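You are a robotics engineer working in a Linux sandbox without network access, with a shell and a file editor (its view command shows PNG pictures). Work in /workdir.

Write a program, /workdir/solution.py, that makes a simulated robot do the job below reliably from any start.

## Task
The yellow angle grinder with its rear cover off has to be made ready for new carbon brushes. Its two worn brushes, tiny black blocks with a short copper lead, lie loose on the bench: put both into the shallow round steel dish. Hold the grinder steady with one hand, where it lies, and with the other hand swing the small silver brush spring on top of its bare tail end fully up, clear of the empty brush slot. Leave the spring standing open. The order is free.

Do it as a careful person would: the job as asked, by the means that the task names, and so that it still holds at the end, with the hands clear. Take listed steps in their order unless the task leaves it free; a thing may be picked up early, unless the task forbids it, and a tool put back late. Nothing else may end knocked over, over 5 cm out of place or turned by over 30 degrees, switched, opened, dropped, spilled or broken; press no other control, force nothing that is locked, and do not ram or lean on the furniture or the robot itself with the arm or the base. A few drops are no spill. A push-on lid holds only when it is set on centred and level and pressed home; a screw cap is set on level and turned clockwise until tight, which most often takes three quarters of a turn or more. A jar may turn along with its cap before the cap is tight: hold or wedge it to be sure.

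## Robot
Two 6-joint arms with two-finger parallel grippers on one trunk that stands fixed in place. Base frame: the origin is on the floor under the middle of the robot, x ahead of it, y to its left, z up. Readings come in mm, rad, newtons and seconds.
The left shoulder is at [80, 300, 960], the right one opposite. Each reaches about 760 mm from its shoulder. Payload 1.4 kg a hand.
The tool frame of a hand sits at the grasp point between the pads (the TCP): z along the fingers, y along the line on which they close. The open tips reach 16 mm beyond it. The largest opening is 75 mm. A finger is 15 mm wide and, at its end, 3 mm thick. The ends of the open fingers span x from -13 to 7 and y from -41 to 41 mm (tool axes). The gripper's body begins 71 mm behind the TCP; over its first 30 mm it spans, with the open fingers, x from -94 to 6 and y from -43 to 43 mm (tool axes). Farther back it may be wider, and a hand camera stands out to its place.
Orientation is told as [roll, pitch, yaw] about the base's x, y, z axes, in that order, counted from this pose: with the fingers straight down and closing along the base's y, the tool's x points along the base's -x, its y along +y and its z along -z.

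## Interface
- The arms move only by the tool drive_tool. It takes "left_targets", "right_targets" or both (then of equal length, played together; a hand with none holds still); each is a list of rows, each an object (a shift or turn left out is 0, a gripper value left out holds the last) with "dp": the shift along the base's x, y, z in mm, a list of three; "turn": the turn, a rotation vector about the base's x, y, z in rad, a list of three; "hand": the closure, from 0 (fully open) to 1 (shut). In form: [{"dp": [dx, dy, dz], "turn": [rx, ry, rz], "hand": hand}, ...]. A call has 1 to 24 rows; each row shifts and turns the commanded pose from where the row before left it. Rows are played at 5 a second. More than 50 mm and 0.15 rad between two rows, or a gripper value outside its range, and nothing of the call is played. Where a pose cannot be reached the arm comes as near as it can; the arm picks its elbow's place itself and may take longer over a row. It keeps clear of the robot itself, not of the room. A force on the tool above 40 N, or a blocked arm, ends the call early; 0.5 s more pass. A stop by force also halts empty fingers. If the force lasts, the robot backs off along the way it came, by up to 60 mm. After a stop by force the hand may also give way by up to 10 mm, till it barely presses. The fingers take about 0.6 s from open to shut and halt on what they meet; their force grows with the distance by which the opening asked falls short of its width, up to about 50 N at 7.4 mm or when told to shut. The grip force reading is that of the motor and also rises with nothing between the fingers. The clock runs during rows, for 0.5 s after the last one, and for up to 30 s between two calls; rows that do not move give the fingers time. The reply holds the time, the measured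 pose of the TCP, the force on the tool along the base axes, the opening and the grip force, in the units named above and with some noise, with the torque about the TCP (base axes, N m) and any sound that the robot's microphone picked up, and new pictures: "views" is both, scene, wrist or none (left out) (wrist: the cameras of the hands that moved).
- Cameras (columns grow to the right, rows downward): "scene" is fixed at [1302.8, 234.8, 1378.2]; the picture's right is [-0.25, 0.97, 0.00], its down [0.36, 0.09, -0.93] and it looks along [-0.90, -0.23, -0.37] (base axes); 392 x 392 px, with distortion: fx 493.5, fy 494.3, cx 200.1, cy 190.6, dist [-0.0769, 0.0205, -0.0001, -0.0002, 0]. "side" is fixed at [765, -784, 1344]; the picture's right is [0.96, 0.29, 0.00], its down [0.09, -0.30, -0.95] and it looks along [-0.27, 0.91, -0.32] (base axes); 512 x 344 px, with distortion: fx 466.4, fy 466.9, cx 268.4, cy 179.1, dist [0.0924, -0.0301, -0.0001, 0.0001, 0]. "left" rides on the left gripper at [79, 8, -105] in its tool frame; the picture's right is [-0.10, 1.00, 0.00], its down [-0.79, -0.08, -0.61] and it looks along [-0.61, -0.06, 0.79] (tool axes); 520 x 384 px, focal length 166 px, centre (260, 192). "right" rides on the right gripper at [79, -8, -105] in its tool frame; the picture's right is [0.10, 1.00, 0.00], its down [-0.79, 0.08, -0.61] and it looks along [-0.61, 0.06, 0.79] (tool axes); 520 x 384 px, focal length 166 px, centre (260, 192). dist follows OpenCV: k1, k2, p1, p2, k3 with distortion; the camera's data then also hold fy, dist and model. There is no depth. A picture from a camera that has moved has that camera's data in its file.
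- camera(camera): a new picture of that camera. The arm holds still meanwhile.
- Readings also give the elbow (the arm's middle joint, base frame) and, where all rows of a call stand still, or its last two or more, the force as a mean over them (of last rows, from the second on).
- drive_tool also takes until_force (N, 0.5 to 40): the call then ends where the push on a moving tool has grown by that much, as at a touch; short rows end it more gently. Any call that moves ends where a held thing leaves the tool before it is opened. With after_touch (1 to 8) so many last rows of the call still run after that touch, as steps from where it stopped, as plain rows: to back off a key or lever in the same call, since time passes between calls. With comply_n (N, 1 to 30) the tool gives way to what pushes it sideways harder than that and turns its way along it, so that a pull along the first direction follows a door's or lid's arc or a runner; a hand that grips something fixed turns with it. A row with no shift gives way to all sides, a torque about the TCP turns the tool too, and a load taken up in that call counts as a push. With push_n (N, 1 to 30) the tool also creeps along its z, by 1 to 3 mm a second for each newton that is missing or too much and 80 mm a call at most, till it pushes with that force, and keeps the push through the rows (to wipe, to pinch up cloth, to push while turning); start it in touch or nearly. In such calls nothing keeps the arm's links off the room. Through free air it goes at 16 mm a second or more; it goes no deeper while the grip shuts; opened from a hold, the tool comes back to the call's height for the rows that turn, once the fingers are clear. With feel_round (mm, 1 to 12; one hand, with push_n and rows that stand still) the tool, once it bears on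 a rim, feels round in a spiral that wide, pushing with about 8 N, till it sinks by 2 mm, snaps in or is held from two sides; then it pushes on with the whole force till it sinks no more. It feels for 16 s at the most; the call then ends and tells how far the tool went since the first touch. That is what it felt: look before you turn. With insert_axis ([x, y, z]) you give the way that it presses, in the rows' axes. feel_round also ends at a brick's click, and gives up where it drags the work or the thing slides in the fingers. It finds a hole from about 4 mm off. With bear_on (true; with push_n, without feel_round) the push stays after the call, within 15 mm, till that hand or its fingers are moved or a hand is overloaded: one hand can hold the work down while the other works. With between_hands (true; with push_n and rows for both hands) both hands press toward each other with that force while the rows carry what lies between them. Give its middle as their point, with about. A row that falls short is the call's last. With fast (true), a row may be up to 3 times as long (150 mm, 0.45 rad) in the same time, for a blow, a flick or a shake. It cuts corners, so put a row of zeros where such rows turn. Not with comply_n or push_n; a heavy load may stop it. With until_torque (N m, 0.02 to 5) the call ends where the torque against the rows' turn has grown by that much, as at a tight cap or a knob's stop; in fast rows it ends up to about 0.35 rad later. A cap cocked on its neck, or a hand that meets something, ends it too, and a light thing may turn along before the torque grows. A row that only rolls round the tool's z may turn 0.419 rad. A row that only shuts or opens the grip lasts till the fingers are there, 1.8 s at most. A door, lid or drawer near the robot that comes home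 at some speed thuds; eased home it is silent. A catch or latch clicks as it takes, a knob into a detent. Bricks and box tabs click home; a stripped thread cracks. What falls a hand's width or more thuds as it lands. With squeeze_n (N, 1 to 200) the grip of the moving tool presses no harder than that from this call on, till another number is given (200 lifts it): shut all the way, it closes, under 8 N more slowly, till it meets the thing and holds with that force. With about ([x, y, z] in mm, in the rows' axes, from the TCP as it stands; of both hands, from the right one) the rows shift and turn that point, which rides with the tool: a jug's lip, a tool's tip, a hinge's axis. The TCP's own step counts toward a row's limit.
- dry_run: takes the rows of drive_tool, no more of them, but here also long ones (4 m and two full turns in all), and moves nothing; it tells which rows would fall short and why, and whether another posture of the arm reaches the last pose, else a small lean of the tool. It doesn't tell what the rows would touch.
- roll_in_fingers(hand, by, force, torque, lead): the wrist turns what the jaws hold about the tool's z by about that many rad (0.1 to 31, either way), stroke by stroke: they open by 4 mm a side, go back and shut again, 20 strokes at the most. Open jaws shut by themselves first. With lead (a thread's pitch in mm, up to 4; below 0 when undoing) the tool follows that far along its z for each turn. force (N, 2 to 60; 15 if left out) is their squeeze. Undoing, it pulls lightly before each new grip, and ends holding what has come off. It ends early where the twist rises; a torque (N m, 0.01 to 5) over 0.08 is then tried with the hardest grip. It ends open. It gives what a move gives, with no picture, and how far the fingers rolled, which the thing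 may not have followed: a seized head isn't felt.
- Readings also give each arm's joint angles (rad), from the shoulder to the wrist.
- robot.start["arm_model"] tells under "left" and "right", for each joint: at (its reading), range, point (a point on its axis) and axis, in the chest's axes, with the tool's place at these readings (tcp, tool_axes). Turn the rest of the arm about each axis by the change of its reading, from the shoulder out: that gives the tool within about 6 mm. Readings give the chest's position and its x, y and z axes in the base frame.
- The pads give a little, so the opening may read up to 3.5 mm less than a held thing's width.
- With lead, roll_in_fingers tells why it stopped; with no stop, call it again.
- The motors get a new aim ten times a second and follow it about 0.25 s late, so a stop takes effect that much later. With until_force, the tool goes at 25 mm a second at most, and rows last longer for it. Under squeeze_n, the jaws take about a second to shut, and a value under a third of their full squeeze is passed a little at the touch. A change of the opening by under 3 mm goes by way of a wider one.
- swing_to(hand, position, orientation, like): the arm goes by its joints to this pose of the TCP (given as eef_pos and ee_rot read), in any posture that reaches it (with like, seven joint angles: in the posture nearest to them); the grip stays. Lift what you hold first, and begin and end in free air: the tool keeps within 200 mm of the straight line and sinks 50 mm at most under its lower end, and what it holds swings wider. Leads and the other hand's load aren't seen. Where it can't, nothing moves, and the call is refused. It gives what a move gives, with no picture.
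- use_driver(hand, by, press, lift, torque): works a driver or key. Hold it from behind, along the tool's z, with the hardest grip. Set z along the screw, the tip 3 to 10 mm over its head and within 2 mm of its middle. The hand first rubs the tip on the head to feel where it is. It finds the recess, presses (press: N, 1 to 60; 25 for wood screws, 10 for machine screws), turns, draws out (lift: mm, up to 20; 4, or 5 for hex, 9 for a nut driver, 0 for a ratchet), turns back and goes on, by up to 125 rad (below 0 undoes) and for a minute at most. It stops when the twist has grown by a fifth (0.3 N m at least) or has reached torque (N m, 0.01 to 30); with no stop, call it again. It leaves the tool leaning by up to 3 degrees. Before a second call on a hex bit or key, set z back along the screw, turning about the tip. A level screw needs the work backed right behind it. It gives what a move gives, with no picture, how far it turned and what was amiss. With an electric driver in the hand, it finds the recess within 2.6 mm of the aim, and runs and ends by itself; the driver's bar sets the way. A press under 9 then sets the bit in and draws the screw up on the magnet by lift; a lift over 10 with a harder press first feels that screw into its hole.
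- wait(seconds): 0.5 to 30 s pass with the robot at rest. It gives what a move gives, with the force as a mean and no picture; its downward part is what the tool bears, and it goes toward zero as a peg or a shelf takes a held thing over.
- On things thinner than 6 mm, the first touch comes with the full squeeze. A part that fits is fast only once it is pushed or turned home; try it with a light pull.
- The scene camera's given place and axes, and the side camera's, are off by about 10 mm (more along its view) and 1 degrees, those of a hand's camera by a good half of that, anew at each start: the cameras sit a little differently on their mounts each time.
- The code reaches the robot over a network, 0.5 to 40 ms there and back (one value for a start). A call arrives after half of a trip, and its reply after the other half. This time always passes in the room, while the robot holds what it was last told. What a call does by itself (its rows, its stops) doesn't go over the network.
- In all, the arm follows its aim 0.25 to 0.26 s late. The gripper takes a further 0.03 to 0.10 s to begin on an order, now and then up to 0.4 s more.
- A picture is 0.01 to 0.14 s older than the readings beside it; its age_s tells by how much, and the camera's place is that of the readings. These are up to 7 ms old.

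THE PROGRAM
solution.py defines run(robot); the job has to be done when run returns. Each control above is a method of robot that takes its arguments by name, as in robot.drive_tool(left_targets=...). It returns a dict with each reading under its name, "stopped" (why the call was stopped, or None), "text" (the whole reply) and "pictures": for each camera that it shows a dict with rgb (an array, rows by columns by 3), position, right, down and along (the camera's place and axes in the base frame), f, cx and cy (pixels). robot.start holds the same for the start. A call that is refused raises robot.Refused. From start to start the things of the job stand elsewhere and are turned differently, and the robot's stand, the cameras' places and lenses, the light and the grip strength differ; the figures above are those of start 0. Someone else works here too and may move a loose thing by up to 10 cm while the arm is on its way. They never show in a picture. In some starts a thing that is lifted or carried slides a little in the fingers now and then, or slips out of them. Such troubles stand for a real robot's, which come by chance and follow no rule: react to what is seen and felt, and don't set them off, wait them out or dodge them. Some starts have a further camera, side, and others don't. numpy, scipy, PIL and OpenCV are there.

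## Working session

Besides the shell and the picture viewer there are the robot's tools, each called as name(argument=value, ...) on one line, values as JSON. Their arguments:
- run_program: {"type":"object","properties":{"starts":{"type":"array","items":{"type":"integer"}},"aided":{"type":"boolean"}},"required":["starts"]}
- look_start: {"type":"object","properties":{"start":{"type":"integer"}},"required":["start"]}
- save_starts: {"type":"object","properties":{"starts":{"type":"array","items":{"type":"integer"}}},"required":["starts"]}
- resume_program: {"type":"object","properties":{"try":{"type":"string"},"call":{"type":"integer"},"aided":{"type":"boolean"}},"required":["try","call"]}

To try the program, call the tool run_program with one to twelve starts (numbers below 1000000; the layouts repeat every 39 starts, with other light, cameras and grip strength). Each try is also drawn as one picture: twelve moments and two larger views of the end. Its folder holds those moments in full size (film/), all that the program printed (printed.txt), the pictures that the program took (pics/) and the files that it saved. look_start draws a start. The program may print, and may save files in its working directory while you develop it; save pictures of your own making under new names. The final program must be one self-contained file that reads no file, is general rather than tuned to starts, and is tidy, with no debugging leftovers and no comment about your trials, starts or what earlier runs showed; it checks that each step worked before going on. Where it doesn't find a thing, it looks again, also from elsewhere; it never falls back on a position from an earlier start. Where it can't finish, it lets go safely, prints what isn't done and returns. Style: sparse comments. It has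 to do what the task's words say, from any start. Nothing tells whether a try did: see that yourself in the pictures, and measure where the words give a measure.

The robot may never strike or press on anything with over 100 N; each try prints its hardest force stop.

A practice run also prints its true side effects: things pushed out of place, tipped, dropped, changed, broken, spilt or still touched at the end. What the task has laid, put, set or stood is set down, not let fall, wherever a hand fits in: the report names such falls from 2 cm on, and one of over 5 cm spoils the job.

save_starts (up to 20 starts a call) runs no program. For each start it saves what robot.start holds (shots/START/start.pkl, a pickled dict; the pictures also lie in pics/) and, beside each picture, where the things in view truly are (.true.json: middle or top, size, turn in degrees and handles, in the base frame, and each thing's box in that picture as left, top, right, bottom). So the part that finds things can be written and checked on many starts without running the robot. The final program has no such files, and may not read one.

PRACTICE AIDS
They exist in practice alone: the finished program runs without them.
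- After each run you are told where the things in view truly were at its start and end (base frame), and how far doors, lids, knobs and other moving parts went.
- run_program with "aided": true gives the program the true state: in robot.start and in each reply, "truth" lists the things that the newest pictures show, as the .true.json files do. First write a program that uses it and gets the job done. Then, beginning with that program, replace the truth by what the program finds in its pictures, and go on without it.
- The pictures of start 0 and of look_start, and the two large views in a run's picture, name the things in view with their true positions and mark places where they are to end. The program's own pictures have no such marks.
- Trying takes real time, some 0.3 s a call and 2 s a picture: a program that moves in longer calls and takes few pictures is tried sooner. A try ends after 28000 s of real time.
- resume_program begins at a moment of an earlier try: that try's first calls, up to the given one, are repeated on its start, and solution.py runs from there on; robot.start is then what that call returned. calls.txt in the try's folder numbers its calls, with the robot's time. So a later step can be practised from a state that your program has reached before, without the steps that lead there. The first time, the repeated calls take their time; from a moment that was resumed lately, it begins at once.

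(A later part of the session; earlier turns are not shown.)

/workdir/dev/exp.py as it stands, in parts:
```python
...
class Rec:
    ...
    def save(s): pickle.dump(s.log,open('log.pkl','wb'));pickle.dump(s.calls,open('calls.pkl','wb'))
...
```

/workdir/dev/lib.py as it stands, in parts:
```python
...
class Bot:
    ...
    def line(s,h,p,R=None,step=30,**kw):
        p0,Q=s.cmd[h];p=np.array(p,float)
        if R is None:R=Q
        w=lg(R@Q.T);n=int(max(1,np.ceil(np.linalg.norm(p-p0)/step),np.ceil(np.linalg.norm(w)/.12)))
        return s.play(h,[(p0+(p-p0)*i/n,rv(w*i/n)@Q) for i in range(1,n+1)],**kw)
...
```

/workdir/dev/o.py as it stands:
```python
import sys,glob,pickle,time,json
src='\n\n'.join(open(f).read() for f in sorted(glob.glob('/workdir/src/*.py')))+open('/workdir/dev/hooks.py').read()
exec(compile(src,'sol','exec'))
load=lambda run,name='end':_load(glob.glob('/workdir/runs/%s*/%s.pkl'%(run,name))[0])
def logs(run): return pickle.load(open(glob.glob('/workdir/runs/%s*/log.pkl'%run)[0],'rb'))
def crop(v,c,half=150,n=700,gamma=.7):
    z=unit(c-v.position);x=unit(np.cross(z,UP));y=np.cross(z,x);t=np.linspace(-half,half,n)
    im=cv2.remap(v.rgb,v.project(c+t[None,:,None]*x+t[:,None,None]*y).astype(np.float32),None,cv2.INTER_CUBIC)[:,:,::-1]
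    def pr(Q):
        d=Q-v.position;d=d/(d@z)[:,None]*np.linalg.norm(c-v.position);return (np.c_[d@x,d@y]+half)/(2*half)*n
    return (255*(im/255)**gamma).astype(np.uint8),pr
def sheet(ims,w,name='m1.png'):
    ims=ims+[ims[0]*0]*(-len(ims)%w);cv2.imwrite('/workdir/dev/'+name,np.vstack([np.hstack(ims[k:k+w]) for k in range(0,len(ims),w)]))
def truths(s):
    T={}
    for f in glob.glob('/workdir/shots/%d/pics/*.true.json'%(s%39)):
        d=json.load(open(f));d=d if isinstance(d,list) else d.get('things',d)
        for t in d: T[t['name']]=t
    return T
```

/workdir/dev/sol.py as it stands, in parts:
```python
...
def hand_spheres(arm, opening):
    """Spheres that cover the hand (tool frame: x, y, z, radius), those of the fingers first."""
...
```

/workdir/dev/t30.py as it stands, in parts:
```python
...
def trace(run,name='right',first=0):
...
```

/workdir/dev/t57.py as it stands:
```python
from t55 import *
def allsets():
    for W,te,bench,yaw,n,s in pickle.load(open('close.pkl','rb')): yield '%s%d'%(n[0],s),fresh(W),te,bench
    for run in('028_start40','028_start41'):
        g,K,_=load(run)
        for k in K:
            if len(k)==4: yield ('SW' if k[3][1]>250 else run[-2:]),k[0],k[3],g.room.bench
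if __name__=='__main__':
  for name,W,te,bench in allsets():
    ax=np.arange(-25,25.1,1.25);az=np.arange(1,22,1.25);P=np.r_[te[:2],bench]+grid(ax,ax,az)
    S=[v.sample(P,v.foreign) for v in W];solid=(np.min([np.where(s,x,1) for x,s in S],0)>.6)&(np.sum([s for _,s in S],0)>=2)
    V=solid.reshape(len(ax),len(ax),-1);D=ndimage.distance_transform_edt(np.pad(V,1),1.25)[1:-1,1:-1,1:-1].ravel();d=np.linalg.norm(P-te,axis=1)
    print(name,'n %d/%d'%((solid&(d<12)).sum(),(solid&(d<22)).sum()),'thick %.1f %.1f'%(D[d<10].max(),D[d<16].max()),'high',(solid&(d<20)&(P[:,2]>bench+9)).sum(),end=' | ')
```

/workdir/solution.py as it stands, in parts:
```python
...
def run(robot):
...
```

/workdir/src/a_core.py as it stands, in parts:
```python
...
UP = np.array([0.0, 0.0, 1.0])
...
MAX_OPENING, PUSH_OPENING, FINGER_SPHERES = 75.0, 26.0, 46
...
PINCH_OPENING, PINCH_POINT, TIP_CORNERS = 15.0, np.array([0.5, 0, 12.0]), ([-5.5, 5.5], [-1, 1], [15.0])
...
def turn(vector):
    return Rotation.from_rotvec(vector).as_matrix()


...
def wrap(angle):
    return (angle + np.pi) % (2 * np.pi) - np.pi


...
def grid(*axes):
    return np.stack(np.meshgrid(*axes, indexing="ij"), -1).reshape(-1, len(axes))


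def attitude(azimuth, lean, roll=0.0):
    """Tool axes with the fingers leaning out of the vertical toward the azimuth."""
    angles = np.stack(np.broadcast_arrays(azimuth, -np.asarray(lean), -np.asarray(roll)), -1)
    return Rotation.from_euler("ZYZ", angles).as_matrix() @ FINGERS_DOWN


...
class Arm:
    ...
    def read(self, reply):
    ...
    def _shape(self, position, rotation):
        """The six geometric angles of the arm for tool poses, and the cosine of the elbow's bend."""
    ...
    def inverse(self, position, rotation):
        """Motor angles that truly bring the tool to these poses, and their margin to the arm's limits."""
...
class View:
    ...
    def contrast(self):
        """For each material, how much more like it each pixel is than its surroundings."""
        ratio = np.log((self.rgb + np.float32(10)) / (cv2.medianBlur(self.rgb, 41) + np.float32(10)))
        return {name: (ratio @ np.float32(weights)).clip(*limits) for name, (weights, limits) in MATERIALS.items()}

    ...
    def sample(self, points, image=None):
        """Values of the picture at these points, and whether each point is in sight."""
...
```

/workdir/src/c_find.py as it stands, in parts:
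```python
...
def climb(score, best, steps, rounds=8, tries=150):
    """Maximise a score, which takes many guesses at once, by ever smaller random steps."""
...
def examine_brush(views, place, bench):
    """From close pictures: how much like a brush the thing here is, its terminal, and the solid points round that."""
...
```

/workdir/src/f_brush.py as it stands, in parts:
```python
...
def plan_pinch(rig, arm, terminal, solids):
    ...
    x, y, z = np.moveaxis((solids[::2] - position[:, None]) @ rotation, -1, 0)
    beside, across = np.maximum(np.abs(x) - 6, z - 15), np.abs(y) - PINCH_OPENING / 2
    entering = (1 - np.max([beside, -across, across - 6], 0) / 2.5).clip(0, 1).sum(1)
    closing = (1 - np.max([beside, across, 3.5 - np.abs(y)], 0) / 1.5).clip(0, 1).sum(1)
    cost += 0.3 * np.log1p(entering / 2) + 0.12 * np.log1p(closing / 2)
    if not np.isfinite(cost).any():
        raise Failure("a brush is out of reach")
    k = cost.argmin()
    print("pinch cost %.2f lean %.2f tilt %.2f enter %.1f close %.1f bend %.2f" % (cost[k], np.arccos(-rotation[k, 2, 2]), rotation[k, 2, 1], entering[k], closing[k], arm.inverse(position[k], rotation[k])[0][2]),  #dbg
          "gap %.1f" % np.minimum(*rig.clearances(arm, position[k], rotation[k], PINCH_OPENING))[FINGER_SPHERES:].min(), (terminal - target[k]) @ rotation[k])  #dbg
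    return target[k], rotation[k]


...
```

View /workdir/dev/m1.png

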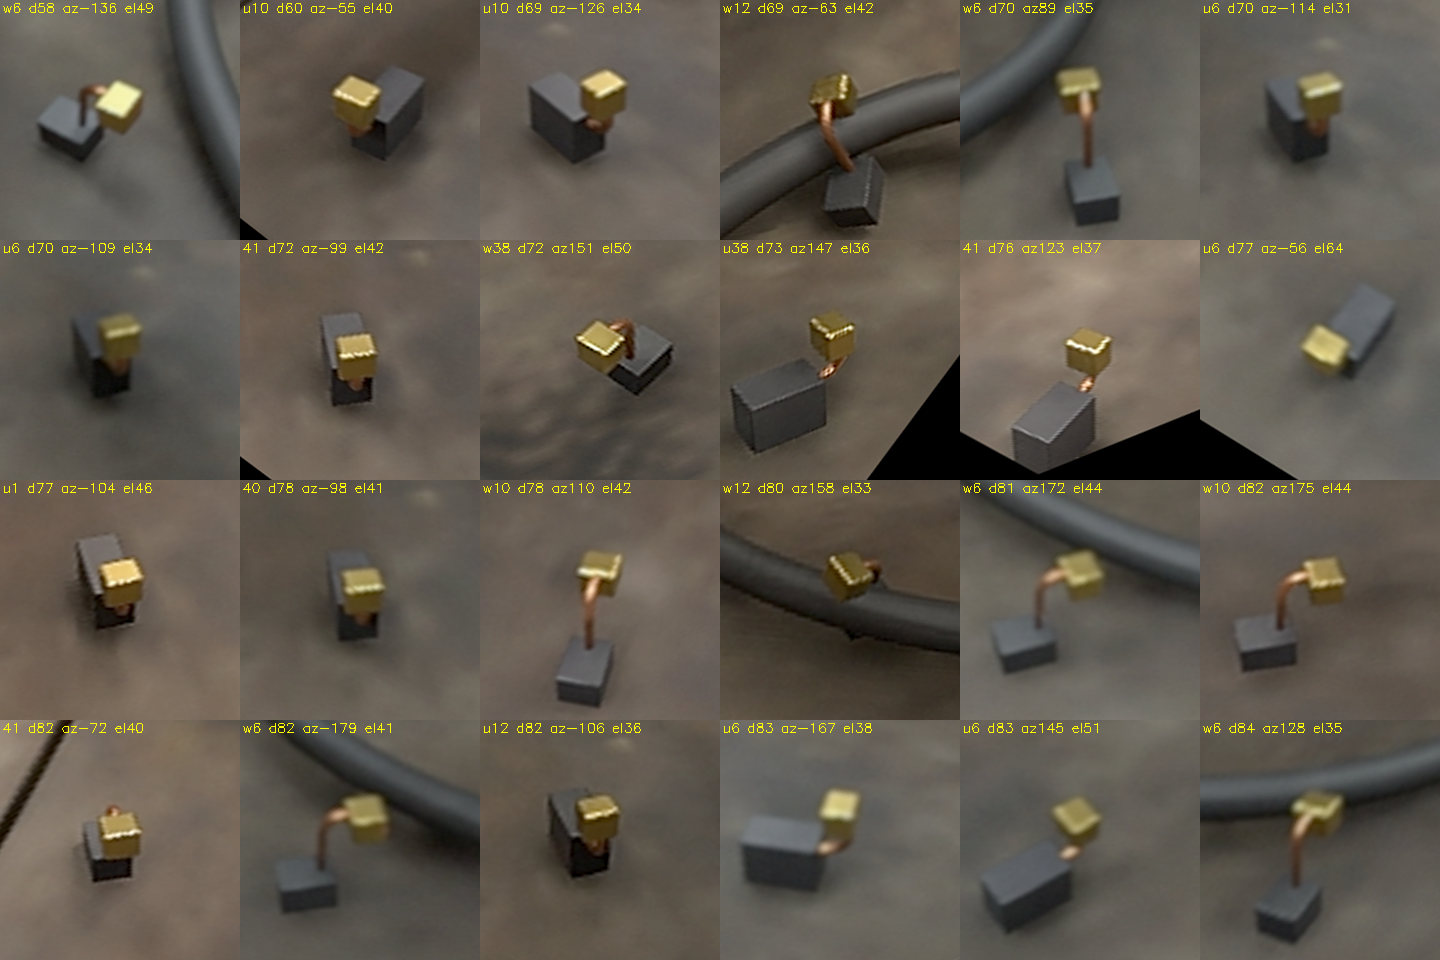

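```bash
cd /workdir && for r in runs/02[4-9]*; do grep -A1 "^pinch" $r/printed.txt | grep -v '^--' | paste - - | sed "s/^/${r#runs/} /; s/pinch cost//" | cut -c1-190; done; cat > dev/t72.py <<'E'
exec(open('/workdir/dev/o.py').read())
g=load('030_start52','map_room');arm=g.right;room=g.room
print(arm.limits.round(2).tolist(),arm.lengths,arm.wrist_in_tool,arm.points[:2],np.degrees(arm.calibration[:6]))
for s in (13,14,21,29,38,15,34):
    print(s,[(k[:4],t['centre'][:2],t['yaw']) for k,t in truths(s).items() if 'carbon brush' in t['name'] and 'box' not in t['name'] or 'dish' in k])
rng=np.random.default_rng(0);n=200000
sw,le,ro=rng.uniform([-.6,0,-3.14],[.6,1.5,3.14],(n,3)).T
R=attitude(sw,le,ro);H=hand_spheres(arm,15)[FINGER_SPHERES:]
gap=((H[:,:3]-PINCH_POINT)@R[:,2].T).T+12-H[:,3];gap=gap.min(1)
for r in (600,630,660,700,725,750,768):
    t=np.r_[arm.points[0][:2]+[r,0],room.bench+12]
    sh,st=arm._shape(t-R@PINCH_POINT,R);q,m=arm.inverse(t-R@PINCH_POINT,R)
    lim=np.minimum(q-arm.limits[:,0],arm.limits[:,1]-q).min(1)
    o=[]
    for G,S in((18,.8),(10,.9),(6,.975),(6,.998),(2,.998)):
        k=np.nonzero((gap>G)&(st<S)&(lim>0))[0]
        if len(k): j=k[np.abs(R[k,2,1]).argmin()];o.append('t%.2f l%.2f r%+.1f'%(abs(R[j,2,1]),le[j],ro[j]))
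        else:o.append('-'*17)
    print(r,' | '.join(o))
E
python dev/t72.py
```

```text
024_start12  0.02 lean 0.42 tilt 0.14 align -0.03 low 3.4 bend 0.90 gap 35.6	sight [-0.4  0.4  0. ] 0.53542984
024_start12  0.00 lean 0.36 tilt 0.01 align 0.01 low 6.3 bend 0.87 gap 19.5	sight [-1.2 -0.8  0. ] 0.79006994
024_start14  0.45 lean 0.95 tilt -0.53 align -0.52 low 2.2 bend 0.79 gap 18.3	sight [ 0.  -3.2  0. ] 0.4683038
024_start38  0.23 lean 0.77 tilt -0.38 align -0.40 low 0.5 bend 0.83 gap 29.5	sight [1.2 4.4 0. ] 0.36541623
024_start38  0.72 lean 0.91 tilt 0.79 align 0.12 low 0.7 bend 0.66 gap 21.9	sight [0.8 0.  0. ] 0.16591011
024_start6  0.12 lean 0.70 tilt 0.23 align -0.34 low 4.8 bend 0.81 gap 21.3	sight [ 2.8 -1.2  0. ] 0.3872965
024_start6  0.18 lean 0.77 tilt 0.06 align 0.28 low 6.2 bend 0.81 gap 18.7	sight [-2.4  2.   0. ] 0.510184
025_start38  0.24 lean 0.70 tilt 0.38 enter 0.0 close 0.9 bend 0.88 gap 20.8 [ 1.09  0.   -0.46]	sight [ 2.4 -2.4  0. ] 0.38359937
025_start38  0.87 lean 1.07 tilt -0.79 enter 0.0 close 4.7 bend 0.75 gap 19.5 [ 0.8   1.12 -0.79]	sight [0.4 1.2 0. ] 0.52718323
026_start14  0.59 lean 0.68 tilt -0.58 enter 0.0 close 6.8 bend 0.69 gap 16.3 [-0.45 -0.   -0.78]	sight [2.  0.8 0. ] 0.44261223
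026_start14  3.99 lean 1.28 tilt -0.89 enter 53.6 close 4.2 bend 0.47 gap 2.8 [ 1.04  1.08 -1.23]	sight [-0.8  4.   0. ] 0.2762348
027_start12  0.09 lean 0.45 tilt -0.24 enter 0.0 close 0.7 bend 1.05 gap 60.0 [ 0.27  0.   -1.12]	sight [-1.6  1.2  0. ] 0.6419588
027_start12  0.49 lean 0.41 tilt -0.31 enter 0.3 close 27.5 bend 1.09 gap 29.5 [ 0.69  0.   -0.52]	sight [0.  0.4 0. ] 0.7599186
028_start40  0.35 lean 0.74 tilt 0.43 enter 0.0 close 3.7 bend 0.84 gap 24.4 [ 1.2  0.  -0.8]	sight [-0.4 -0.4  0. ] 0.38 [-2.8  2.8 -1. ] shut 6.1 lifted 6.1
028_start40  0.30 lean 0.86 tilt -0.39 enter 0.0 close 0.3 bend 0.62 gap 22.9 [-0.4 -0.  -1.8]	sight [1.6 2.4 0. ] 0.59 [ 0.6 -0.  -0.5] shut 4.1 lifted 4.1
028_start41  0.28 lean 0.68 tilt 0.41 enter 0.0 close 2.8 bend 0.77 gap 23.3 [ 0.4  0.  -1.2]	sight [0.4 0.  0. ] 0.43 [-2.1  1.2 -1.8] shut 5.8 lifted 5.8
028_start41  0.16 lean 0.73 tilt 0.25 enter 0.0 close 2.0 bend 0.84 gap 23.5 [ 0.7 -0.  -0.9]	sight [-0.8  0.4  0. ] 0.61 [-1.1  2.5 -0.6] shut 5.2 lifted 4.3
028_start41  1.48 lean 0.81 tilt 0.17 enter 15.8 close 38.3 bend 0.71 gap 14.3 [ 1.8 -0.  -0.7]	sight [-2.8  0.   0. ] 0.35 [-6.6  4.5 -3.9] shut 0.1 lifted 14.9
028_start41  0.06 lean 0.82 tilt -0.05 enter 0.0 close 0.0 bend 0.95 gap 16.7 [-0.2  0.  -1.9]	sight [-3.6 -5.6  0. ] 0.02 
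028_start41  1.41 lean 0.77 tilt -0.04 enter 35.2 close 77.1 bend 0.91 gap 16.3 [ 0.7 -0.  -0.8]	sight [-0.4 -0.8  0. ] 0.46 [-11.5   3.2  -4.7] shut 0.1 lifted 14.7
028_start41  1.23 lean 0.71 tilt 0.10 enter 19.3 close 35.8 bend 0.73 gap 20.2 [ 0.8 -0.2 -0.5]	sight [-1.2  0.   0. ] 0.54 [-9.3  2.  -4.8] shut 0.0 lifted 15.1
028_start41  2.06 lean 0.78 tilt 0.17 enter 134.3 close 167.0 bend 0.94 gap 18.4 [ 1.9 -0.2 -0.8]	sight [ 0.  -1.2  0. ] 0.44 [-8.6  3.5 -3.2] shut 0.1 lifted 14.9
028_start41  1.79 lean 0.44 tilt -0.42 enter 30.9 close 53.5 bend 0.80 gap 19.1 [-0.9  0.5  0.4]	sight [ 0.8 -0.4  0. ] 0.87 [ 0.6 -3.1 -2.9] shut 0.2 lifted 15.2
028_start41  1.78 lean 0.70 tilt 0.06 enter 107.1 close 75.1 bend 0.88 gap 17.0 [ 0.2  0.  -0.1]	sight [0.8 1.2 0. ] 0.56 [-4.8  1.3 -3.9] shut 0.4 lifted 15.3
028_start41  1.78 lean 0.76 tilt 0.13 enter 83.2 close 67.3 bend 0.87 gap 19.0 [ 1.  -0.1 -0.4]	sight [-0.4  0.8  0. ] 0.50 [-1.4  0.  -3.8] shut 0.0 lifted 14.6
029_start42  0.15 lean 0.32 tilt -0.32 enter 0.0 close 1.2 bend 1.05 gap 56.5 [ 0.4  0.  -0.8]	sight [ 0.  -0.4  0. ] 0.80 [-0.4 -1.  -1.1] shut 4.2 lifted 4.2
029_start42  0.01 lean 0.80 tilt -0.11 enter 0.0 close 0.1 bend 1.03 gap 25.9 [-0.2  0.  -1.6]	sight [0. 0. 0.] 0.38 [-1.  -0.9 -1.4] shut 4.2 lifted 4.2
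029_start43  0.37 lean 0.69 tilt 0.44 enter 0.2 close 4.4 bend 0.80 gap 23.6 [ 0.7  0.  -1.2]	sight [0. 0. 0.] 0.43 [ 0.7 -3.2  0.4] shut 6.2 lifted 6.2
029_start43  0.00 lean 0.69 tilt 0.00 enter 0.0 close 0.0 bend 1.10 gap 20.7 [ 0.1 -0.  -1.4]	sight [2.  0.4 0. ] 0.53 [1.8 0.4 0.9] shut 4.3 lifted 4.3
029_start46  0.37 lean 0.81 tilt -0.44 enter 0.1 close 6.0 bend 0.95 gap 21.9 [-0.1 -0.  -0.5]	sight [0.8 5.6 0. ] 0.41 [ 3.1  3.8 -4. ] shut 5.3 lifted 5.3
029_start46  0.12 lean 0.61 tilt -0.04 enter 0.0 close 2.6 bend 1.04 gap 43.4 [-0.1 -0.  -0.6]	sight [ 1.6 -0.4  0. ] 0.48 [-2.   0.4  0.8] shut 4.0 lifted 4.0
029_start48  0.46 lean 0.50 tilt -0.47 enter 0.0 close 14.7 bend 0.95 gap 35.7 [-0.3 -0.  -0.5]	sight [ 0.4 -0.8  0. ] 0.69 [-1.6  2.5 -0.7] shut 6.6 lifted 6.6
029_start48  0.11 lean 0.72 tilt -0.24 enter 0.0 close 0.3 bend 0.89 gap 19.9 [ 0.9  0.  -0.6]	sight [-0.8 -0.4  0. ] 0.51 [ 0.9 -0.6 -1.5] shut 4.2 lifted 4.2
029_start49  0.13 lean 0.15 tilt 0.15 enter 0.0 close 2.3 bend 0.98 gap 58.3 [ 0.4  0.  -0.9]	sight [-0.4  0.8  0. ] 0.65 [-0.4  0.2  0.7] shut 4.4 lifted 4.2
029_start49  0.02 lean 0.67 tilt -0.12 enter 0.0 close 0.0 bend 0.97 gap 25.7 [-0.4 -0.  -1.5]	sight [0.4 2.  0. ] 0.50 [-1.  -1.8 -2.5] shut 4.0 lifted 4.0
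029_start52  0.82 lean 0.89 tilt 0.66 enter 0.6 close 14.9 bend 0.66 gap 17.7 [ 0.4 -0.1 -0.7]	sight [ 3.6 -0.4  0. ] 0.43 [-0.7 -1.3 -0.1] shut 6.6 lifted 6.5
029_start52  0.75 lean 0.97 tilt -0.66 enter 0.1 close 4.2 bend 0.68 gap 15.7 [ 1.4 -0.  -1.9]	sight [1.2 1.2 0. ] 0.52 [ 2.   0.4 -0.4] shut 3.5 lifted 3.5
[[-2.58, 3.02], [-1.54, 2.06], [0.03, 3.05], [-1.54, 1.54], [0.03, 3.11], [-2.06, 2.06]] [np.float64(264.03880396638675), np.float64(252.23183780006835), np.float64(73.96988018945883)] [ -44.    -0.  -166.3] [[  60.  -299.9  919. ]
 [  80.  -300.   959.9]] [-0.  -0.9 -0.1 -0.1 -0.   6.6]
13 [('worn', [709.0, -41.0], 149.0), ('stee', [715.0, 80.0], -90.0), ('used', [700.0, -76.0], -90.0)]
14 [('worn', [787.0, -50.0], 13.0), ('stee', [720.0, 68.0], 4.0), ('used', [700.0, -76.0], -90.0)]
21 [('worn', [790.0, -69.0], -113.0), ('stee', [715.0, 30.0], -90.0), ('used', [700.0, -126.0], -90.0)]
29 [('worn', [727.0, -88.0], -156.0), ('stee', [683.0, 46.0], -8.0), ('used', [650.0, -126.0], -90.0)]
38 [('worn', [736.0, -42.0], 112.0), ('stee', [675.0, 55.0], 180.0), ('used', [650.0, -126.0], -90.0)]
15 [('worn', [709.0, -107.0], 108.0), ('stee', [681.0, 33.0], -172.0), ('used', [650.0, -126.0], -90.0)]
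34 [('worn', [723.0, -206.0], -64.0), ('stee', [669.0, -60.0], -178.0), ('used', [650.0, -226.0], -90.0)]
600 t0.00 l0.75 r-0.0 | t0.00 l0.68 r+0.0 | t0.00 l0.68 r+0.0 | t0.00 l0.68 r+0.0 | t0.00 l0.68 r+0.0
630 t0.00 l0.83 r+0.0 | t0.00 l0.84 r+0.0 | t0.00 l0.84 r+0.0 | t0.00 l0.75 r-0.0 | t0.00 l0.75 r-0.0
660 t0.41 l0.91 r-0.6 | t0.00 l0.89 r-0.0 | t0.00 l0.89 r+0.0 | t0.00 l0.83 r+0.0 | t0.00 l0.95 r+0.0
700 t0.71 l1.05 r-1.0 | t0.54 l1.00 r-0.7 | t0.40 l0.98 r-0.5 | t0.33 l0.97 r-0.4 | t0.27 l0.98 r-0.3
725 t0.83 l1.13 r-1.1 | t0.72 l1.10 r-0.9 | t0.61 l0.86 r+2.2 | t0.58 l1.05 r-0.7 | t0.57 l1.07 r-0.7
750 ----------------- | t0.86 l1.20 r-1.2 | t0.79 l1.18 r-1.0 | t0.77 l1.15 r-1.0 | t0.73 l1.16 r-0.9
768 ----------------- | ----------------- | ----------------- | t0.87 l1.25 r-1.2 | t0.86 l1.25 r-1.1
```

```bash
cd /tmp && python -c "import mujoco; print(mujoco.__version__)"; python -m pip list 2>/dev/null | head -40; which gcc g++ cc clang
```

```text
3.10.0which: no gcc in (/usr/local/sbin:/usr/local/bin:/usr/sbin:/usr/bin:/sbin:/bin)
which: no g++ in (/usr/local/sbin:/usr/local/bin:/usr/sbin:/usr/bin:/sbin:/bin)
which: no cc in (/usr/local/sbin:/usr/local/bin:/usr/sbin:/usr/bin:/sbin:/bin)
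which: no clang in (/usr/local/sbin:/usr/local/bin:/usr/sbin:/usr/bin:/sbin:/bin)
```

```bash
cd /workdir/dev && cat > bm.py <<'E'
import numpy as np
# own measurements of the brushes: plane x-z, terminal centre above x=0, bench at z=0
M={'w':dict(term=([0,0,12.7],[2.1,2.4,1.7]),block=([-7.3,0,2],[4,2.5,2]),lead=[[-6,0,4],[-6,0,10.2],[-4.8,0,12.2],[-2,0,12.7]]),
   'u':dict(term=([0,0,11.6],[1.7,2.4,2.1]),block=([-8.8,0,4],[5.3,2.5,4]),lead=[[-3.5,0,5.3],[-2,0,5.5],[-.4,0,6.8],[0,0,9.6]])}
E
cat > t73.py <<'E'
from t57 import *
from bm import M
out=[]
pick={'w6':(0,3),'w10':(0,3),'u6':(0,3),'u38':(0,2),'u10':(0,2)}
for name,W,te,bench in allsets():
    if name not in pick: continue
    T=[t for t in truths(int(name[1:])).values() if t['name']==('worn' if name[0]=='w' else 'used')+' carbon brush'][0]
    m=M[name[0]];te=examine_brush(W,te,bench)[1];print(name,T['yaw'],(te-[0,0,bench]).round(1),T['centre'])
    R=turn([0,0,np.radians(T['yaw'])]);o=np.r_[te[:2],te[2]-m['term'][0][2]]
    for v in sorted(W,key=lambda v:((te-v.position)@v.rotation)[2])[:2]:
        im,pr=crop(v,te-[0,0,5],15,280);im=np.ascontiguousarray(im)
        for c,h in(m['term'],m['block']):
            C=grid([-1,1],[-1,1],[-1,1]);P=pr(o+(c+C*h)@R.T).round().astype(int)
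            for i in range(8):
                for j in range(i):
                    if (C[i]!=C[j]).sum()==1: cv2.line(im,P[i],P[j],(0,255,0),1)
        cv2.polylines(im,[pr(o+np.array(m['lead'])@R.T).round().astype(np.int32)],False,(255,255,0));out.append(im)
sheet(out[:15],5)
E
python t73.py
```

```text
[0.50 thick 2.8 copper 0.23] w10 -85.0 [538.5 -41.2  12.3] [546.0, -50.0, 927.0]
[0.56 thick 3.8 copper 0.28] u10 -90.0 [492.6 -68.3  10.5] [500.0, -76.0, 927.0]
[0.62 thick 3.1 copper 0.20] w6 -79.0 [ 647.9 -247.7   12.3] [657.0, -236.0, 927.0]
[0.60 thick 4.0 copper 0.25] u6 -90.0 [ 641.1 -189.    12.2] [650.0, -176.0, 927.0]
[0.39 thick 3.1 copper 0.26] u38 -90.0 [ 649.1 -147.6    9. ] [650.0, -126.0, 927.0]
[0.58 thick 4.7 copper 0.27] w6 -79.0 [ 648.3 -248.2   12.3] [657.0, -236.0, 927.0]
[0.63 thick 4.0 copper 0.17] u6 -90.0 [ 640.8 -189.3   12.2] [650.0, -176.0, 927.0]
```

View /workdir/dev/m1.png

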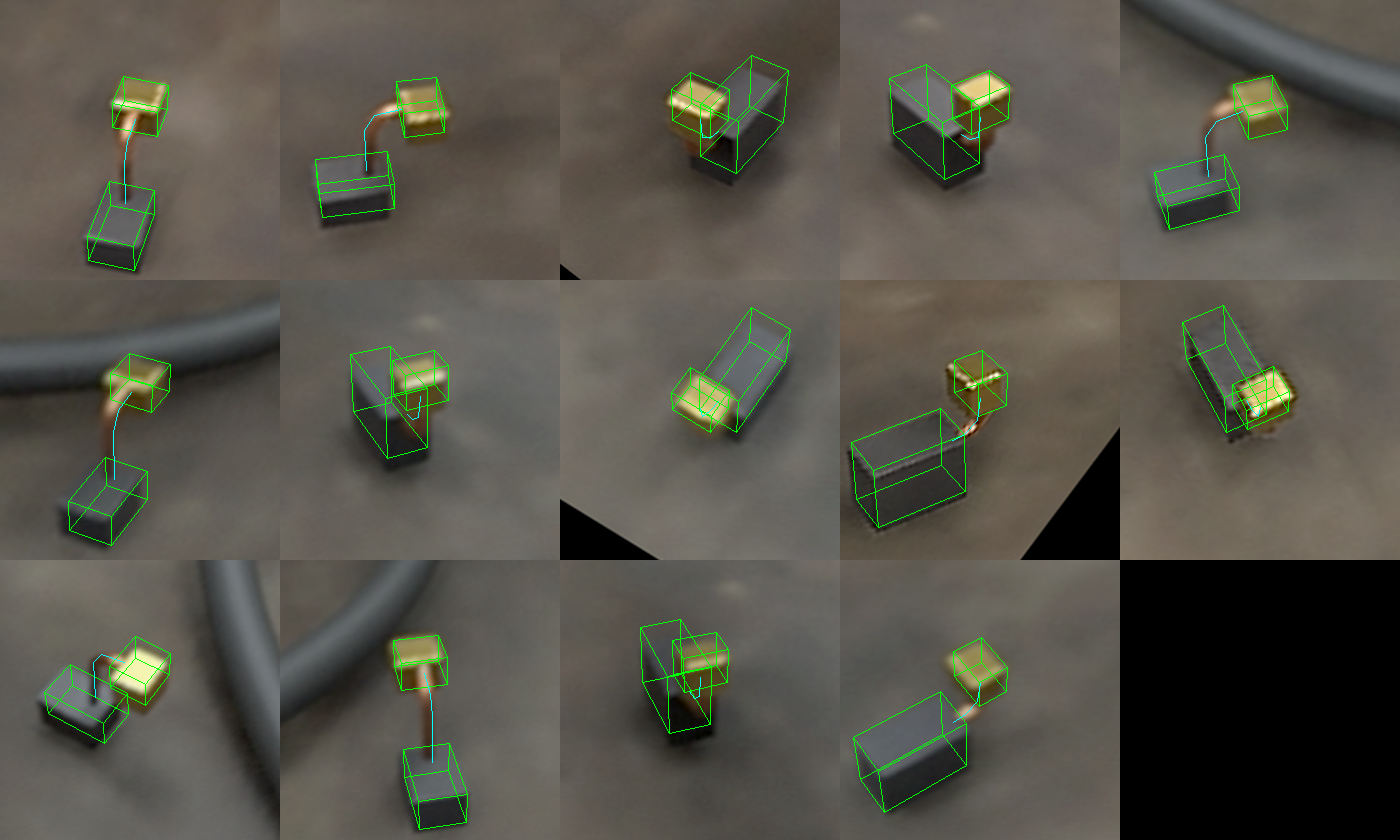

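```bash
cd /workdir/dev && cat > bm.py <<'E'
import numpy as np
# own measurements of the brushes: plane x-z, terminal centre above x=0, bench at z=0
M={'w':dict(term=([0,0,12.7],[2.1,2.4,1.7]),block=([-7.6,0,2],[4,2.5,2]),lead=[[-6.5,0,4],[-6.3,0,10.4],[-4.8,0,12.4],[-2,0,12.9]]),
   'u':dict(term=([0,0,12.1],[1.7,2.4,2.1]),block=([-8.8,0,4],[5.3,2.5,4]),lead=[[-3.5,0,5.0],[-1.8,0,5.4],[-.2,0,7],[0.2,0,10]])}
E
cat > ps.py <<'E'
"""Own toy model of the pinch (mm in the interface)."""
import numpy as np,mujoco
from scipy.spatial.transform import Rotation
from bm import M
SEC=[(15.5,1.3,-5.5,5.5),(13,2,-7,6.5),(0,3.2,-13,7),(-27,6.3,-42,7)]
f=lambda v:' '.join('%g'%(x/1000) for x in np.ravel(v))
def build(kind,mu=1.0,mub=0.6,dt=0.002,d=0.995,mass=1.5e-3):
    m=M[kind];fing=lambda s:f([[x,s*y,z] for z,h,a,b in SEC for x in(a,b) for y in(0,2*h)])
    g='<geom type="box" pos="%s" size="%s" mass="%g"/>'%(f(m['block'][0]),f(m['block'][1]),mass*.8)
    g+='<geom type="box" pos="%s" size="%s" mass="%g"/>'%(f(m['term'][0]),f(m['term'][1]),mass*.1)
    for a,b in zip(m['lead'],m['lead'][1:]): g+='<geom type="capsule" fromto="%s" size="0.0008" mass="%g"/>'%(f([a,b]),mass*.02)
    x=f'''<mujoco><option timestep="{dt}" cone="elliptic" impratio="10" integrator="implicitfast"/>
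<default><geom solref="{2.2*dt} 1" solimp="{d} {d} 0.001" friction="{mub} .003 .0001" condim="4"/></default>
<asset><mesh name="a" vertex="{fing(1)}"/><mesh name="b" vertex="{fing(-1)}"/></asset>
<worldbody><geom type="plane" size="1 1 1"/>
<body name="base" gravcomp="1"><inertial pos="0 0 0" mass="1.5" diaginertia=".01 .01 .01"/>
<joint type="slide" axis="1 0 0" frictionloss="3" damping="100"/><joint type="slide" axis="0 1 0" frictionloss="2" damping="100"/><joint type="slide" axis="0 0 1" frictionloss="2" damping="80"/>
<body name="hand"><body gravcomp="1"><joint name="p" type="slide" axis="0 1 0" armature=".3" damping="60"/><geom type="mesh" mesh="a" mass=".05" contype="2" conaffinity="1" friction="{mu} .003 .0001"/></body>
<body gravcomp="1"><joint name="q" type="slide" axis="0 -1 0" armature=".3" damping="60"/><geom type="mesh" mesh="b" mass=".05" contype="2" conaffinity="1" friction="{mu} .003 .0001"/></body></body></body>
<body name="brush"><freejoint/>{g}</body></worldbody>
<equality><joint joint1="p" joint2="q" solref="{2*dt} 1" solimp=".999 .999 .001"/></equality>
</mujoco>'''
    model=mujoco.MjModel.from_xml_string(x);return model,mujoco.MjData(model)
K=np.array([3000,2000,1200.])
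def trial(md,R,tcp,brushq=(1,0,0,0),brushp=(0,0,0),opening=15,speed=60,force=50,lift=(0,0,0),trace=None,back=12):
    m,d=md;mujoco.mj_resetData(m,d);m.body('hand').quat=Rotation.from_matrix(R).as_quat(scalar_first=True)
    start=tcp-back*R[:,2];d.qpos[:3]=start/1000;d.qpos[3:5]=opening/2000;d.qpos[5:8]=np.array(brushp)/1000;d.qpos[8:12]=brushq
    dt=m.opt.timestep;N=5;h=N*dt;tc=opening/speed;T=[.3,.45,.45+tc+.15,.45+tc+.45,.45+tc+.6];lift=np.array(lift)
    for t in np.arange(0,T[4],h):
        w=max(opening-speed*max(t-T[1],0),0)
        p=start+(tcp-start)*min(t/T[0],1)+lift*(1-w/opening)+np.array([0,0,30])*np.clip((t-T[2])/.3,0,1)
        ff=np.sign(tcp-start)*m.dof_frictionloss[:3]*.9*(t<T[0]+.05)
        for _ in range(N):
            d.qfrc_applied[:3]=K*(p/1000-d.qpos[:3])+ff
            d.qfrc_applied[3:5]=max(-force if t<T[2] else -15,6.8*(w-1000*(d.qpos[3]+d.qpos[4])))
            mujoco.mj_step(m,d)
        if trace is not None: trace.append(np.r_[t,d.qpos[:3]*1000-tcp,2000*d.qpos[3],d.qpos[5:8]*1000,d.qpos[8:12]])
    w=2000*d.qpos[3];held=w>1.2 and np.linalg.norm(d.xipos[-1]*1000-d.qpos[:3]*1000-12*R[:,2])<25
    return held,w,d.xipos[-1]*1000
E
cat > t74.py <<'E'
exec(open('/workdir/dev/o.py').read())
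from ps import *
import time
rng=np.random.default_rng(0)
for kw in(dict(mu=1.),dict(mu=.6,mub=.5),dict(mu=1.5,d=.999)):
 print(kw)
 for kind in'wu':
  md=build(kind,**kw);te=np.array(M[kind]['term'][0]);o=[];t0=time.time()
  for lean,roll in((.3,0),(.85,0),(.7,.7),(.9,1.),(1.1,1.),(1.25,1.15)):
    res=[]
    for i in range(40):
        R=attitude(rng.uniform(-3.14,3.14),lean,roll*rng.choice([-1,1]));tg=te+R@[0,0,1]+rng.normal(size=3)*1.0
        res.append(trial(md,R,tg-R@PINCH_POINT))
    o.append('t%.2f %d%% w%.1f fl%d'%(abs(R[2,1]),100*np.mean([r[0] for r in res]),np.median([r[1] for r in res if r[0]]),np.median([np.hypot(*r[2][:2]) for r in res if not r[0]] or [0])))
  print(kind,' | '.join(o),'%.0fs'%(time.time()-t0))
E
python t74.py
```

```text
{'mu': 1.0}
w t0.00 55% w4.3 fl21 | t0.00 62% w4.1 fl67 | t0.42 47% w4.4 fl82 | t0.66 50% w3.4 fl15 | t0.75 45% w3.3 fl20 | t0.87 37% w2.8 fl35 7s
u t0.00 35% w4.3 fl23 | t0.00 70% w3.5 fl18 | t0.42 50% w2.8 fl22 | t0.66 42% w4.0 fl10 | t0.75 57% w4.0 fl10 | t0.87 25% w3.4 fl19 6s
{'mu': 0.6, 'mub': 0.5}
w t0.00 27% w4.3 fl22 | t0.00 30% w6.3 fl29 | t0.42 17% w4.2 fl87 | t0.66 12% w4.3 fl14 | t0.75 10% w4.1 fl13 | t0.87 7% w2.9 fl9 7s
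u t0.00 15% w4.6 fl44 | t0.00 17% w2.9 fl86 | t0.42 17% w4.6 fl57 | t0.66 12% w4.7 fl31 | t0.75 2% w4.6 fl32 | t0.87 2% w4.9 fl17 6s
{'mu': 1.5, 'd': 0.999}
w t0.00 100% w6.3 fl0 | t0.00 92% w5.6 fl33 | t0.42 82% w5.8 fl1 | t0.66 70% w5.7 fl9 | t0.75 72% w4.7 fl4 | t0.87 75% w4.2 fl6 6s
u t0.00 100% w4.8 fl0 | t0.00 90% w4.7 fl11 | t0.42 82% w5.4 fl5 | t0.66 65% w6.0 fl9 | t0.75 62% w6.2 fl12 | t0.87 40% w7.6 fl17 5s
```

```bash
cd /workdir/dev && sed -i 's/def build(kind,mu=1.0,mub=0.6,dt=0.002,d=0.995,mass=1.5e-3):/def build(kind,mu=1.0,mub=0.6,dt=0.002,d=0.995,mass=1.5e-3,ns=0,ccd="disable",cd=4,tors=.003,ir=10,tc=2.2):/; s/impratio="10" integrator="implicitfast"\/>/impratio="{ir}" noslip_iterations="{ns}" integrator="implicitfast"><flag multiccd="{ccd}"\/><\/option>/; s/condim="4"/condim="{cd}"/; s/ .003 .0001/ {tors} .0001/g; s/2.2\*dt/tc*dt/' ps.py && sed -i "s/^for kw in.*/for kw in(dict(dt=.0005),dict(dt=.0005,ccd='enable'),dict(ccd='enable'),dict(ccd='enable',ns=3),dict(ccd='enable',tors=.02),dict(ccd='enable',cd=3),dict(ccd='enable',d=.999),dict(ccd='enable',d=.9995,tc=5),dict(ccd='enable',mu=1.5,mub=1.)):/" t74.py && python t74.py
```

```text
{'dt': 0.0005}
w t0.00 97% w5.1 fl13 | t0.00 100% w5.0 fl0 | t0.42 92% w6.5 fl9 | t0.66 82% w5.4 fl2 | t0.75 72% w3.7 fl4 | t0.87 77% w3.2 fl5 21s
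u t0.00 100% w4.7 fl0 | t0.00 95% w4.7 fl6 | t0.42 85% w4.7 fl2 | t0.66 65% w6.1 fl7 | t0.75 67% w6.2 fl10 | t0.87 50% w6.1 fl11 23s
{'dt': 0.0005, 'ccd': 'enable'}
w t0.00 100% w5.1 fl0 | t0.00 95% w5.1 fl7 | t0.42 97% w5.8 fl1 | t0.66 82% w5.7 fl9 | t0.75 72% w4.0 fl4 | t0.87 67% w3.4 fl5 22s
u t0.00 100% w4.9 fl0 | t0.00 95% w4.8 fl5 | t0.42 85% w5.2 fl9 | t0.66 62% w6.2 fl6 | t0.75 77% w6.2 fl10 | t0.87 55% w7.3 fl11 21s
{'ccd': 'enable'}
w t0.00 55% w5.0 fl26 | t0.00 57% w4.3 fl8 | t0.42 52% w4.2 fl19 | t0.66 37% w3.5 fl17 | t0.75 30% w2.9 fl32 | t0.87 37% w2.3 fl24 6s
u t0.00 42% w4.3 fl12 | t0.00 72% w3.7 fl15 | t0.42 55% w3.6 fl16 | t0.66 40% w4.3 fl11 | t0.75 50% w4.1 fl11 | t0.87 40% w3.5 fl15 6s
{'ccd': 'enable', 'ns': 3}
w t0.00 72% w6.0 fl37 | t0.00 80% w7.8 fl9 | t0.42 82% w5.8 fl76 | t0.66 70% w5.0 fl37 | t0.75 30% w2.9 fl33 | t0.87 25% w2.7 fl65 8s
u t0.00 40% w4.0 fl49 | t0.00 80% w3.0 fl13 | t0.42 80% w4.2 fl4 | t0.66 67% w4.9 fl10 | t0.75 80% w5.9 fl11 | t0.87 52% w6.8 fl11 7s
{'ccd': 'enable', 'tors': 0.02}
w t0.00 60% w5.6 fl22 | t0.00 60% w4.9 fl13 | t0.42 52% w4.3 fl22 | t0.66 60% w3.7 fl19 | t0.75 32% w3.5 fl5 | t0.87 42% w2.8 fl13 6s
u t0.00 47% w4.2 fl10 | t0.00 90% w2.7 fl7 | t0.42 62% w3.7 fl5 | t0.66 52% w4.2 fl10 | t0.75 62% w4.6 fl11 | t0.87 32% w4.2 fl16 7s
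{'ccd': 'enable', 'cd': 3}
w t0.00 42% w4.4 fl77 | t0.00 55% w5.1 fl148 | t0.42 40% w4.1 fl46 | t0.66 25% w4.1 fl89 | t0.75 17% w3.3 fl8 | t0.87 12% w2.9 fl12 8s
u t0.00 25% w4.6 fl56 | t0.00 30% w4.4 fl35 | t0.42 17% w4.6 fl59 | t0.66 25% w4.4 fl13 | t0.75 27% w4.5 fl11 | t0.87 32% w3.8 fl16 6s
{'ccd': 'enable', 'd': 0.999}
w t0.00 82% w6.7 fl48 | t0.00 72% w5.6 fl89 | t0.42 97% w5.8 fl27 | t0.66 62% w5.6 fl14 | t0.75 50% w5.1 fl15 | t0.87 45% w4.1 fl16 6s
u t0.00 77% w4.9 fl95 | t0.00 87% w5.2 fl9 | t0.42 80% w5.4 fl23 | t0.66 70% w6.1 fl11 | t0.75 60% w6.2 fl12 | t0.87 70% w7.7 fl12 7s
{'ccd': 'enable', 'd': 0.9995, 'tc': 5}
w t0.00 65% w7.3 fl61 | t0.00 75% w7.4 fl100 | t0.42 75% w6.2 fl26 | t0.66 65% w5.2 fl8 | t0.75 42% w4.9 fl6 | t0.87 20% w3.9 fl35 8s
u t0.00 60% w4.8 fl13 | t0.00 77% w4.5 fl11 | t0.42 75% w4.7 fl21 | t0.66 70% w5.2 fl5 | t0.75 47% w5.7 fl11 | t0.87 55% w6.8 fl11 8s
{'ccd': 'enable', 'mu': 1.5, 'mub': 1.0}
w t0.00 97% w3.7 fl7 | t0.00 97% w3.4 fl11 | t0.42 72% w4.1 fl5 | t0.66 67% w2.8 fl7 | t0.75 65% w2.3 fl7 | t0.87 47% w2.0 fl10 8s
u t0.00 67% w3.4 fl21 | t0.00 90% w2.6 fl56 | t0.42 77% w3.7 fl8 | t0.66 57% w3.7 fl9 | t0.75 62% w4.2 fl10 | t0.87 47% w3.7 fl11 7s
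```

```bash
cd /workdir/dev && cat > t75.py <<'E'
import os;os.environ['OMP_NUM_THREADS']='1'
exec(open('/workdir/dev/o.py').read())
from ps import *
from multiprocessing import Pool
V=dict(A=dict(dt=.0007),B=dict(dt=.001,d=.999,ccd='enable',mub=.8),C=dict(mu=1.5,d=.999))
def job(a):
    name,kw=a;kw=dict(kw);o=[];off=np.array(kw.pop('off',[0,0,0.]));up=kw.pop('up',0)
    for v in V:
        rng=np.random.default_rng(0);res=[]
        for kind in'wu':
            md=build(kind,**V[v]);te=np.array(M[kind]['term'][0])
            for i in range(60):
                lean,roll=((.95,.6),(1.05,.8),(1.1,1.),(1.25,1.15))[i%4]
                R=attitude(rng.uniform(-3.14,3.14),lean,roll);tg=te+R@(off*[1,np.sign(R[2,1]),1]+[0,0,1])+rng.normal(size=3)*1.0+up*UP
                res.append(trial(md,R,tg-R@PINCH_POINT,**kw))
        o.append('%s %d%% fl%d'%(v,100*np.mean([r[0] for r in res]),np.mean([min(50,np.hypot(*r[2][:2])) for r in res if not r[0]])))
    return name+': '+' | '.join(o)
J={'base':{},'slow':dict(speed=15),'f5':dict(force=5),'slow f5':dict(speed=15,force=5),'lift3':dict(lift=(0,0,3)),'open12':dict(opening=12),'open19':dict(opening=19),
'deep2':dict(off=[0,0,2]),'deep4':dict(off=[0,0,4]),'shal1.5':dict(off=[0,0,-1.5]),'y+2':dict(off=[0,2,0]),'y-2':dict(off=[0,-2,0]),'y+4':dict(off=[0,4,0]),'x+2':dict(off=[2,0,0]),'x-2':dict(off=[-2,0,0]),'deep3y2':dict(off=[0,2,3])}
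with Pool(2) as p:
    for r in p.imap(job,J.items()): print(r,flush=True)
E
time python t75.py
```

```text
base: A 82% fl10 | B 74% fl12 | C 72% fl16
slow: A 83% fl10 | B 75% fl11 | C 73% fl14
f5: A 82% fl10 | B 73% fl13 | C 73% fl13
slow f5: A 83% fl10 | B 74% fl12 | C 74% fl14
lift3: A 83% fl10 | B 73% fl13 | C 73% fl13
open12: A 77% fl10 | B 68% fl12 | C 69% fl13
open19: A 82% fl13 | B 77% fl12 | C 80% fl15
deep2: A 80% fl14 | B 70% fl15 | C 70% fl16
deep4: A 79% fl14 | B 75% fl15 | C 70% fl17
shal1.5: A 81% fl7 | B 76% fl8 | C 74% fl14
y+2: A 75% fl8 | B 71% fl10 | C 69% fl11
y-2: A 83% fl15 | B 79% fl14 | C 81% fl14
y+4: A 67% fl8 | B 52% fl11 | C 49% fl14
x+2: A 75% fl12 | B 65% fl12 | C 68% fl15
x-2: A 83% fl7 | B 78% fl10 | C 74% fl18
deep3y2: A 72% fl13 | B 68% fl11 | C 61% fl15
real	3m40.649s
user	7m0.402s
sys	0m0.375s
```

```bash
cd /workdir/dev && sed -i 's/T=\[.3,.45,.45+tc+.15,.45+tc+.45,.45+tc+.6\]/T=[.25,.35,.35+tc+.05,.35+tc+.25,.35+tc+.3]/; s/np.clip((t-T\[2\])\/.3,0,1)/np.clip((t-T[2])\/.2,0,1)/' ps.py && cat > t76.py <<'E'
import os;os.environ['OMP_NUM_THREADS']='1'
exec(open('/workdir/dev/o.py').read())
from ps import *
from multiprocessing import Pool
V=[dict(dt=.0007),dict(dt=.001,d=.999,ccd='enable',mub=.8),dict(mu=1.5,d=.999)]
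arm=load('030_start52','map_room').right;H=hand_spheres(arm,15)[FINGER_SPHERES:]
FLAT=turn([np.pi/2,0,0])
def job(seed):
    rng=np.random.default_rng(seed);out=[];md={(k,v):build(k,**V[v]) for k in'wu' for v in range(3)}
    while len(out)<1000:
        kind='wu'[rng.integers(2)];flat=rng.random()<.25;v=rng.integers(3);op=rng.choice([12,15,15,19,24])
        while 1:
            lean,roll=rng.uniform([0 if rng.random()<.25 else .6,-2.06],[1.3,2.06]);R=attitude(rng.uniform(-np.pi,np.pi),lean,roll)
            if ((H[:,:3]-PINCH_POINT)@R[2]+12-H[:,3]).min()>2 and (not flat or abs(R[2,1])<.75): break
        Rb,pb=(FLAT,np.array([0,0,2.5])) if flat else (np.eye(3),np.zeros(3))
        te=pb+Rb@M[kind]['term'][0];bl=pb+Rb@M[kind]['block'][0]
        corners=grid(*TIP_CORNERS)*[1,op/2+2.8,1]
        for _ in range(50):
            if flat:
                tg=te+(bl-te)*rng.uniform(0,1)+rng.normal(size=3)*2.5;tcp=tg-R@PINCH_POINT
                tcp[2]=rng.uniform(-3,2.5)-(corners@R[2]).min()
            else:
                tcp=te-R@(PINCH_POINT+rng.normal(size=3)*[3,2.2,3]+[0,0,-1.5])
            if (corners@R[2]).min()+tcp[2]>-3.5: break
        else: continue
        h,w,p=trial(md[kind,v],R,tcp,Rotation.from_matrix(Rb).as_quat(scalar_first=True),pb,opening=op,speed=75)
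        out.append(np.r_[kind=='u',flat,v,op,tcp,R.ravel(),h,w,p])
    return np.array(out)
if __name__=='__main__':
  D=[]
  with Pool(2) as p:
    for r in p.imap(job,range(90)): D.append(r);np.save('pinch.npy',np.vstack(D))
E
nohup python t76.py > t76.log 2>&1 &
sleep 120; cat t76.log; python -c "
import numpy as np;D=np.load('/workdir/dev/pinch.npy');print(D.shape,D[:,16].mean(),D[D[:,1]>0,16].mean())"; python -c "import torch" ; python -c "import sklearn"; python -c "import jax"
```

```text
(6000, 21) 0.5593333333333333 0.14829659318637275Traceback (most recent call last):
  File "<string>", line 1, in <module>
    import torch
ModuleNotFoundError: No module named 'torch'
Traceback (most recent call last):
  File "<string>", line 1, in <module>
    import sklearn
ModuleNotFoundError: No module named 'sklearn'
Traceback (most recent call last):
  File "<string>", line 1, in <module>
    import jax
ModuleNotFoundError: No module named 'jax'
```

```bash
cd /workdir/dev && cat > t77.py <<'E'
from t57 import *
BRUSH_FORMS=[([-7.6,0,-10.7],[4,2.5,2],[[-6.5,0,-8.7],[-6.3,0,-2.3],[-4.8,0,-.3],[-2.5,0,0]]),
             ([-8.8,0,-8.1],[5.3,2.5,4],[[-3.5,0,-7.1],[-1.8,0,-6.7],[-.2,0,-5.1],[.2,0,-2.5]])]
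TERMINAL_SIZE=[1.9,2.4,1.9]
def box(middle,half,step,inset=0):
    return middle+grid(*(np.linspace(inset-h,h-inset,max(2,1+round(2*(h-inset)/step))) for h in half))
def line(points,step):
    return np.vstack([np.linspace(a,b,2+int(np.linalg.norm(np.subtract(a,b))/step))[:-1] for a,b in zip(points,points[1:])])
def place(poses,P): return P@Rotation.from_euler('ZYX',poses[:,3:]).as_matrix().transpose(0,2,1)+poses[:,None,:3]
def fit_brush(views,terminal,bench):
    fits=[]
    def field(P,image):
        a,s=map(np.array,zip(*(v.sample(P,image(v)) for v in views)));return np.where(s,a,np.nan)
    for k,(middle,half,lead) in enumerate(BRUSH_FORMS):
        B,L,T=box(middle,half,1.7,.5),line(lead,1.),box(0,TERMINAL_SIZE,1.3,.6)
        def score(poses):
            b=field(place(poses,B),lambda v:v.dark);l=field(place(poses,L),lambda v:v.contrast['copper']);t=field(place(poses,T),lambda v:v.contrast['brass'])
            return np.nan_to_num(np.nanmin(b,0)-.55).mean(1)*np.prod(half)/100+np.nan_to_num(l).mean((0,2))*1.5+np.nan_to_num(t).mean((0,2))
        for roll in ([0] if terminal[2]>bench+7 else [-np.pi/2,np.pi/2]):
            G=np.array([[*terminal,y,0,roll] for y in np.arange(0,6.28,.15)]);p=G[score(G).argmax()]
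            p,s=climb(score,p,[.7,.7,.7,.12,0,0],6,80);fits.append((s,k,p))
    return sorted(fits,key=lambda f:-f[0])
def sets():
    for x in allsets():
        if x[0]!='SW': yield x
    for run in('029_start42','029_start43','029_start46','029_start48','029_start49','029_start52','030_start52'):
        g,K,_=load(run)
        for k in K:
            if len(k)==4 and k[2]>.28: yield run[1:3]+'_'+run[-2:],k[0],k[3],g.room.bench
def draw(v,k,p,n=200):
    im,pr=crop(v,place(p[None],np.array([[-4,0,-4.]]))[0,0],16,n);im=np.ascontiguousarray(im)
    for c,h in((0,TERMINAL_SIZE),BRUSH_FORMS[k][:2]):
        C=grid([-1,1],[-1,1],[-1,1]);P=pr(place(p[None],c+C*h)[0]).round().astype(int)
        for i in range(8):
            for j in range(i):
                if (C[i]!=C[j]).sum()==1: cv2.line(im,P[i],P[j],(0,255,0),1)
    cv2.polylines(im,[pr(place(p[None],np.array(BRUSH_FORMS[k][2]))[0]).round().astype(np.int32)],False,(255,255,0));return im
if __name__=='__main__':
  import warnings,io,contextlib;warnings.simplefilter('ignore');out=[]
  for name,W,te,bench in sets():
    for v in W: v.dark=v.foreign
    with contextlib.redirect_stdout(io.StringIO()): te=examine_brush(W,te,bench)[1]
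    F=fit_brush(W,te,bench);s,k,p=F[0]
    im=draw(W[-1],k,p,170);cv2.putText(im,'%s %s %.2f/%.2f'%(name,'wu'[k],s,F[1][0]),(2,12),0,.42,(0,255,255),1)
    cv2.putText(im,'y%d h%.1f d%.1f'%(np.degrees(wrap(p[3])),p[2]-bench,np.linalg.norm(p[:3]-te)),(2,165),0,.42,(0,255,255),1);out.append(im)
  sheet(out,8)
E
python t77.py
```

```text
(no output)
```

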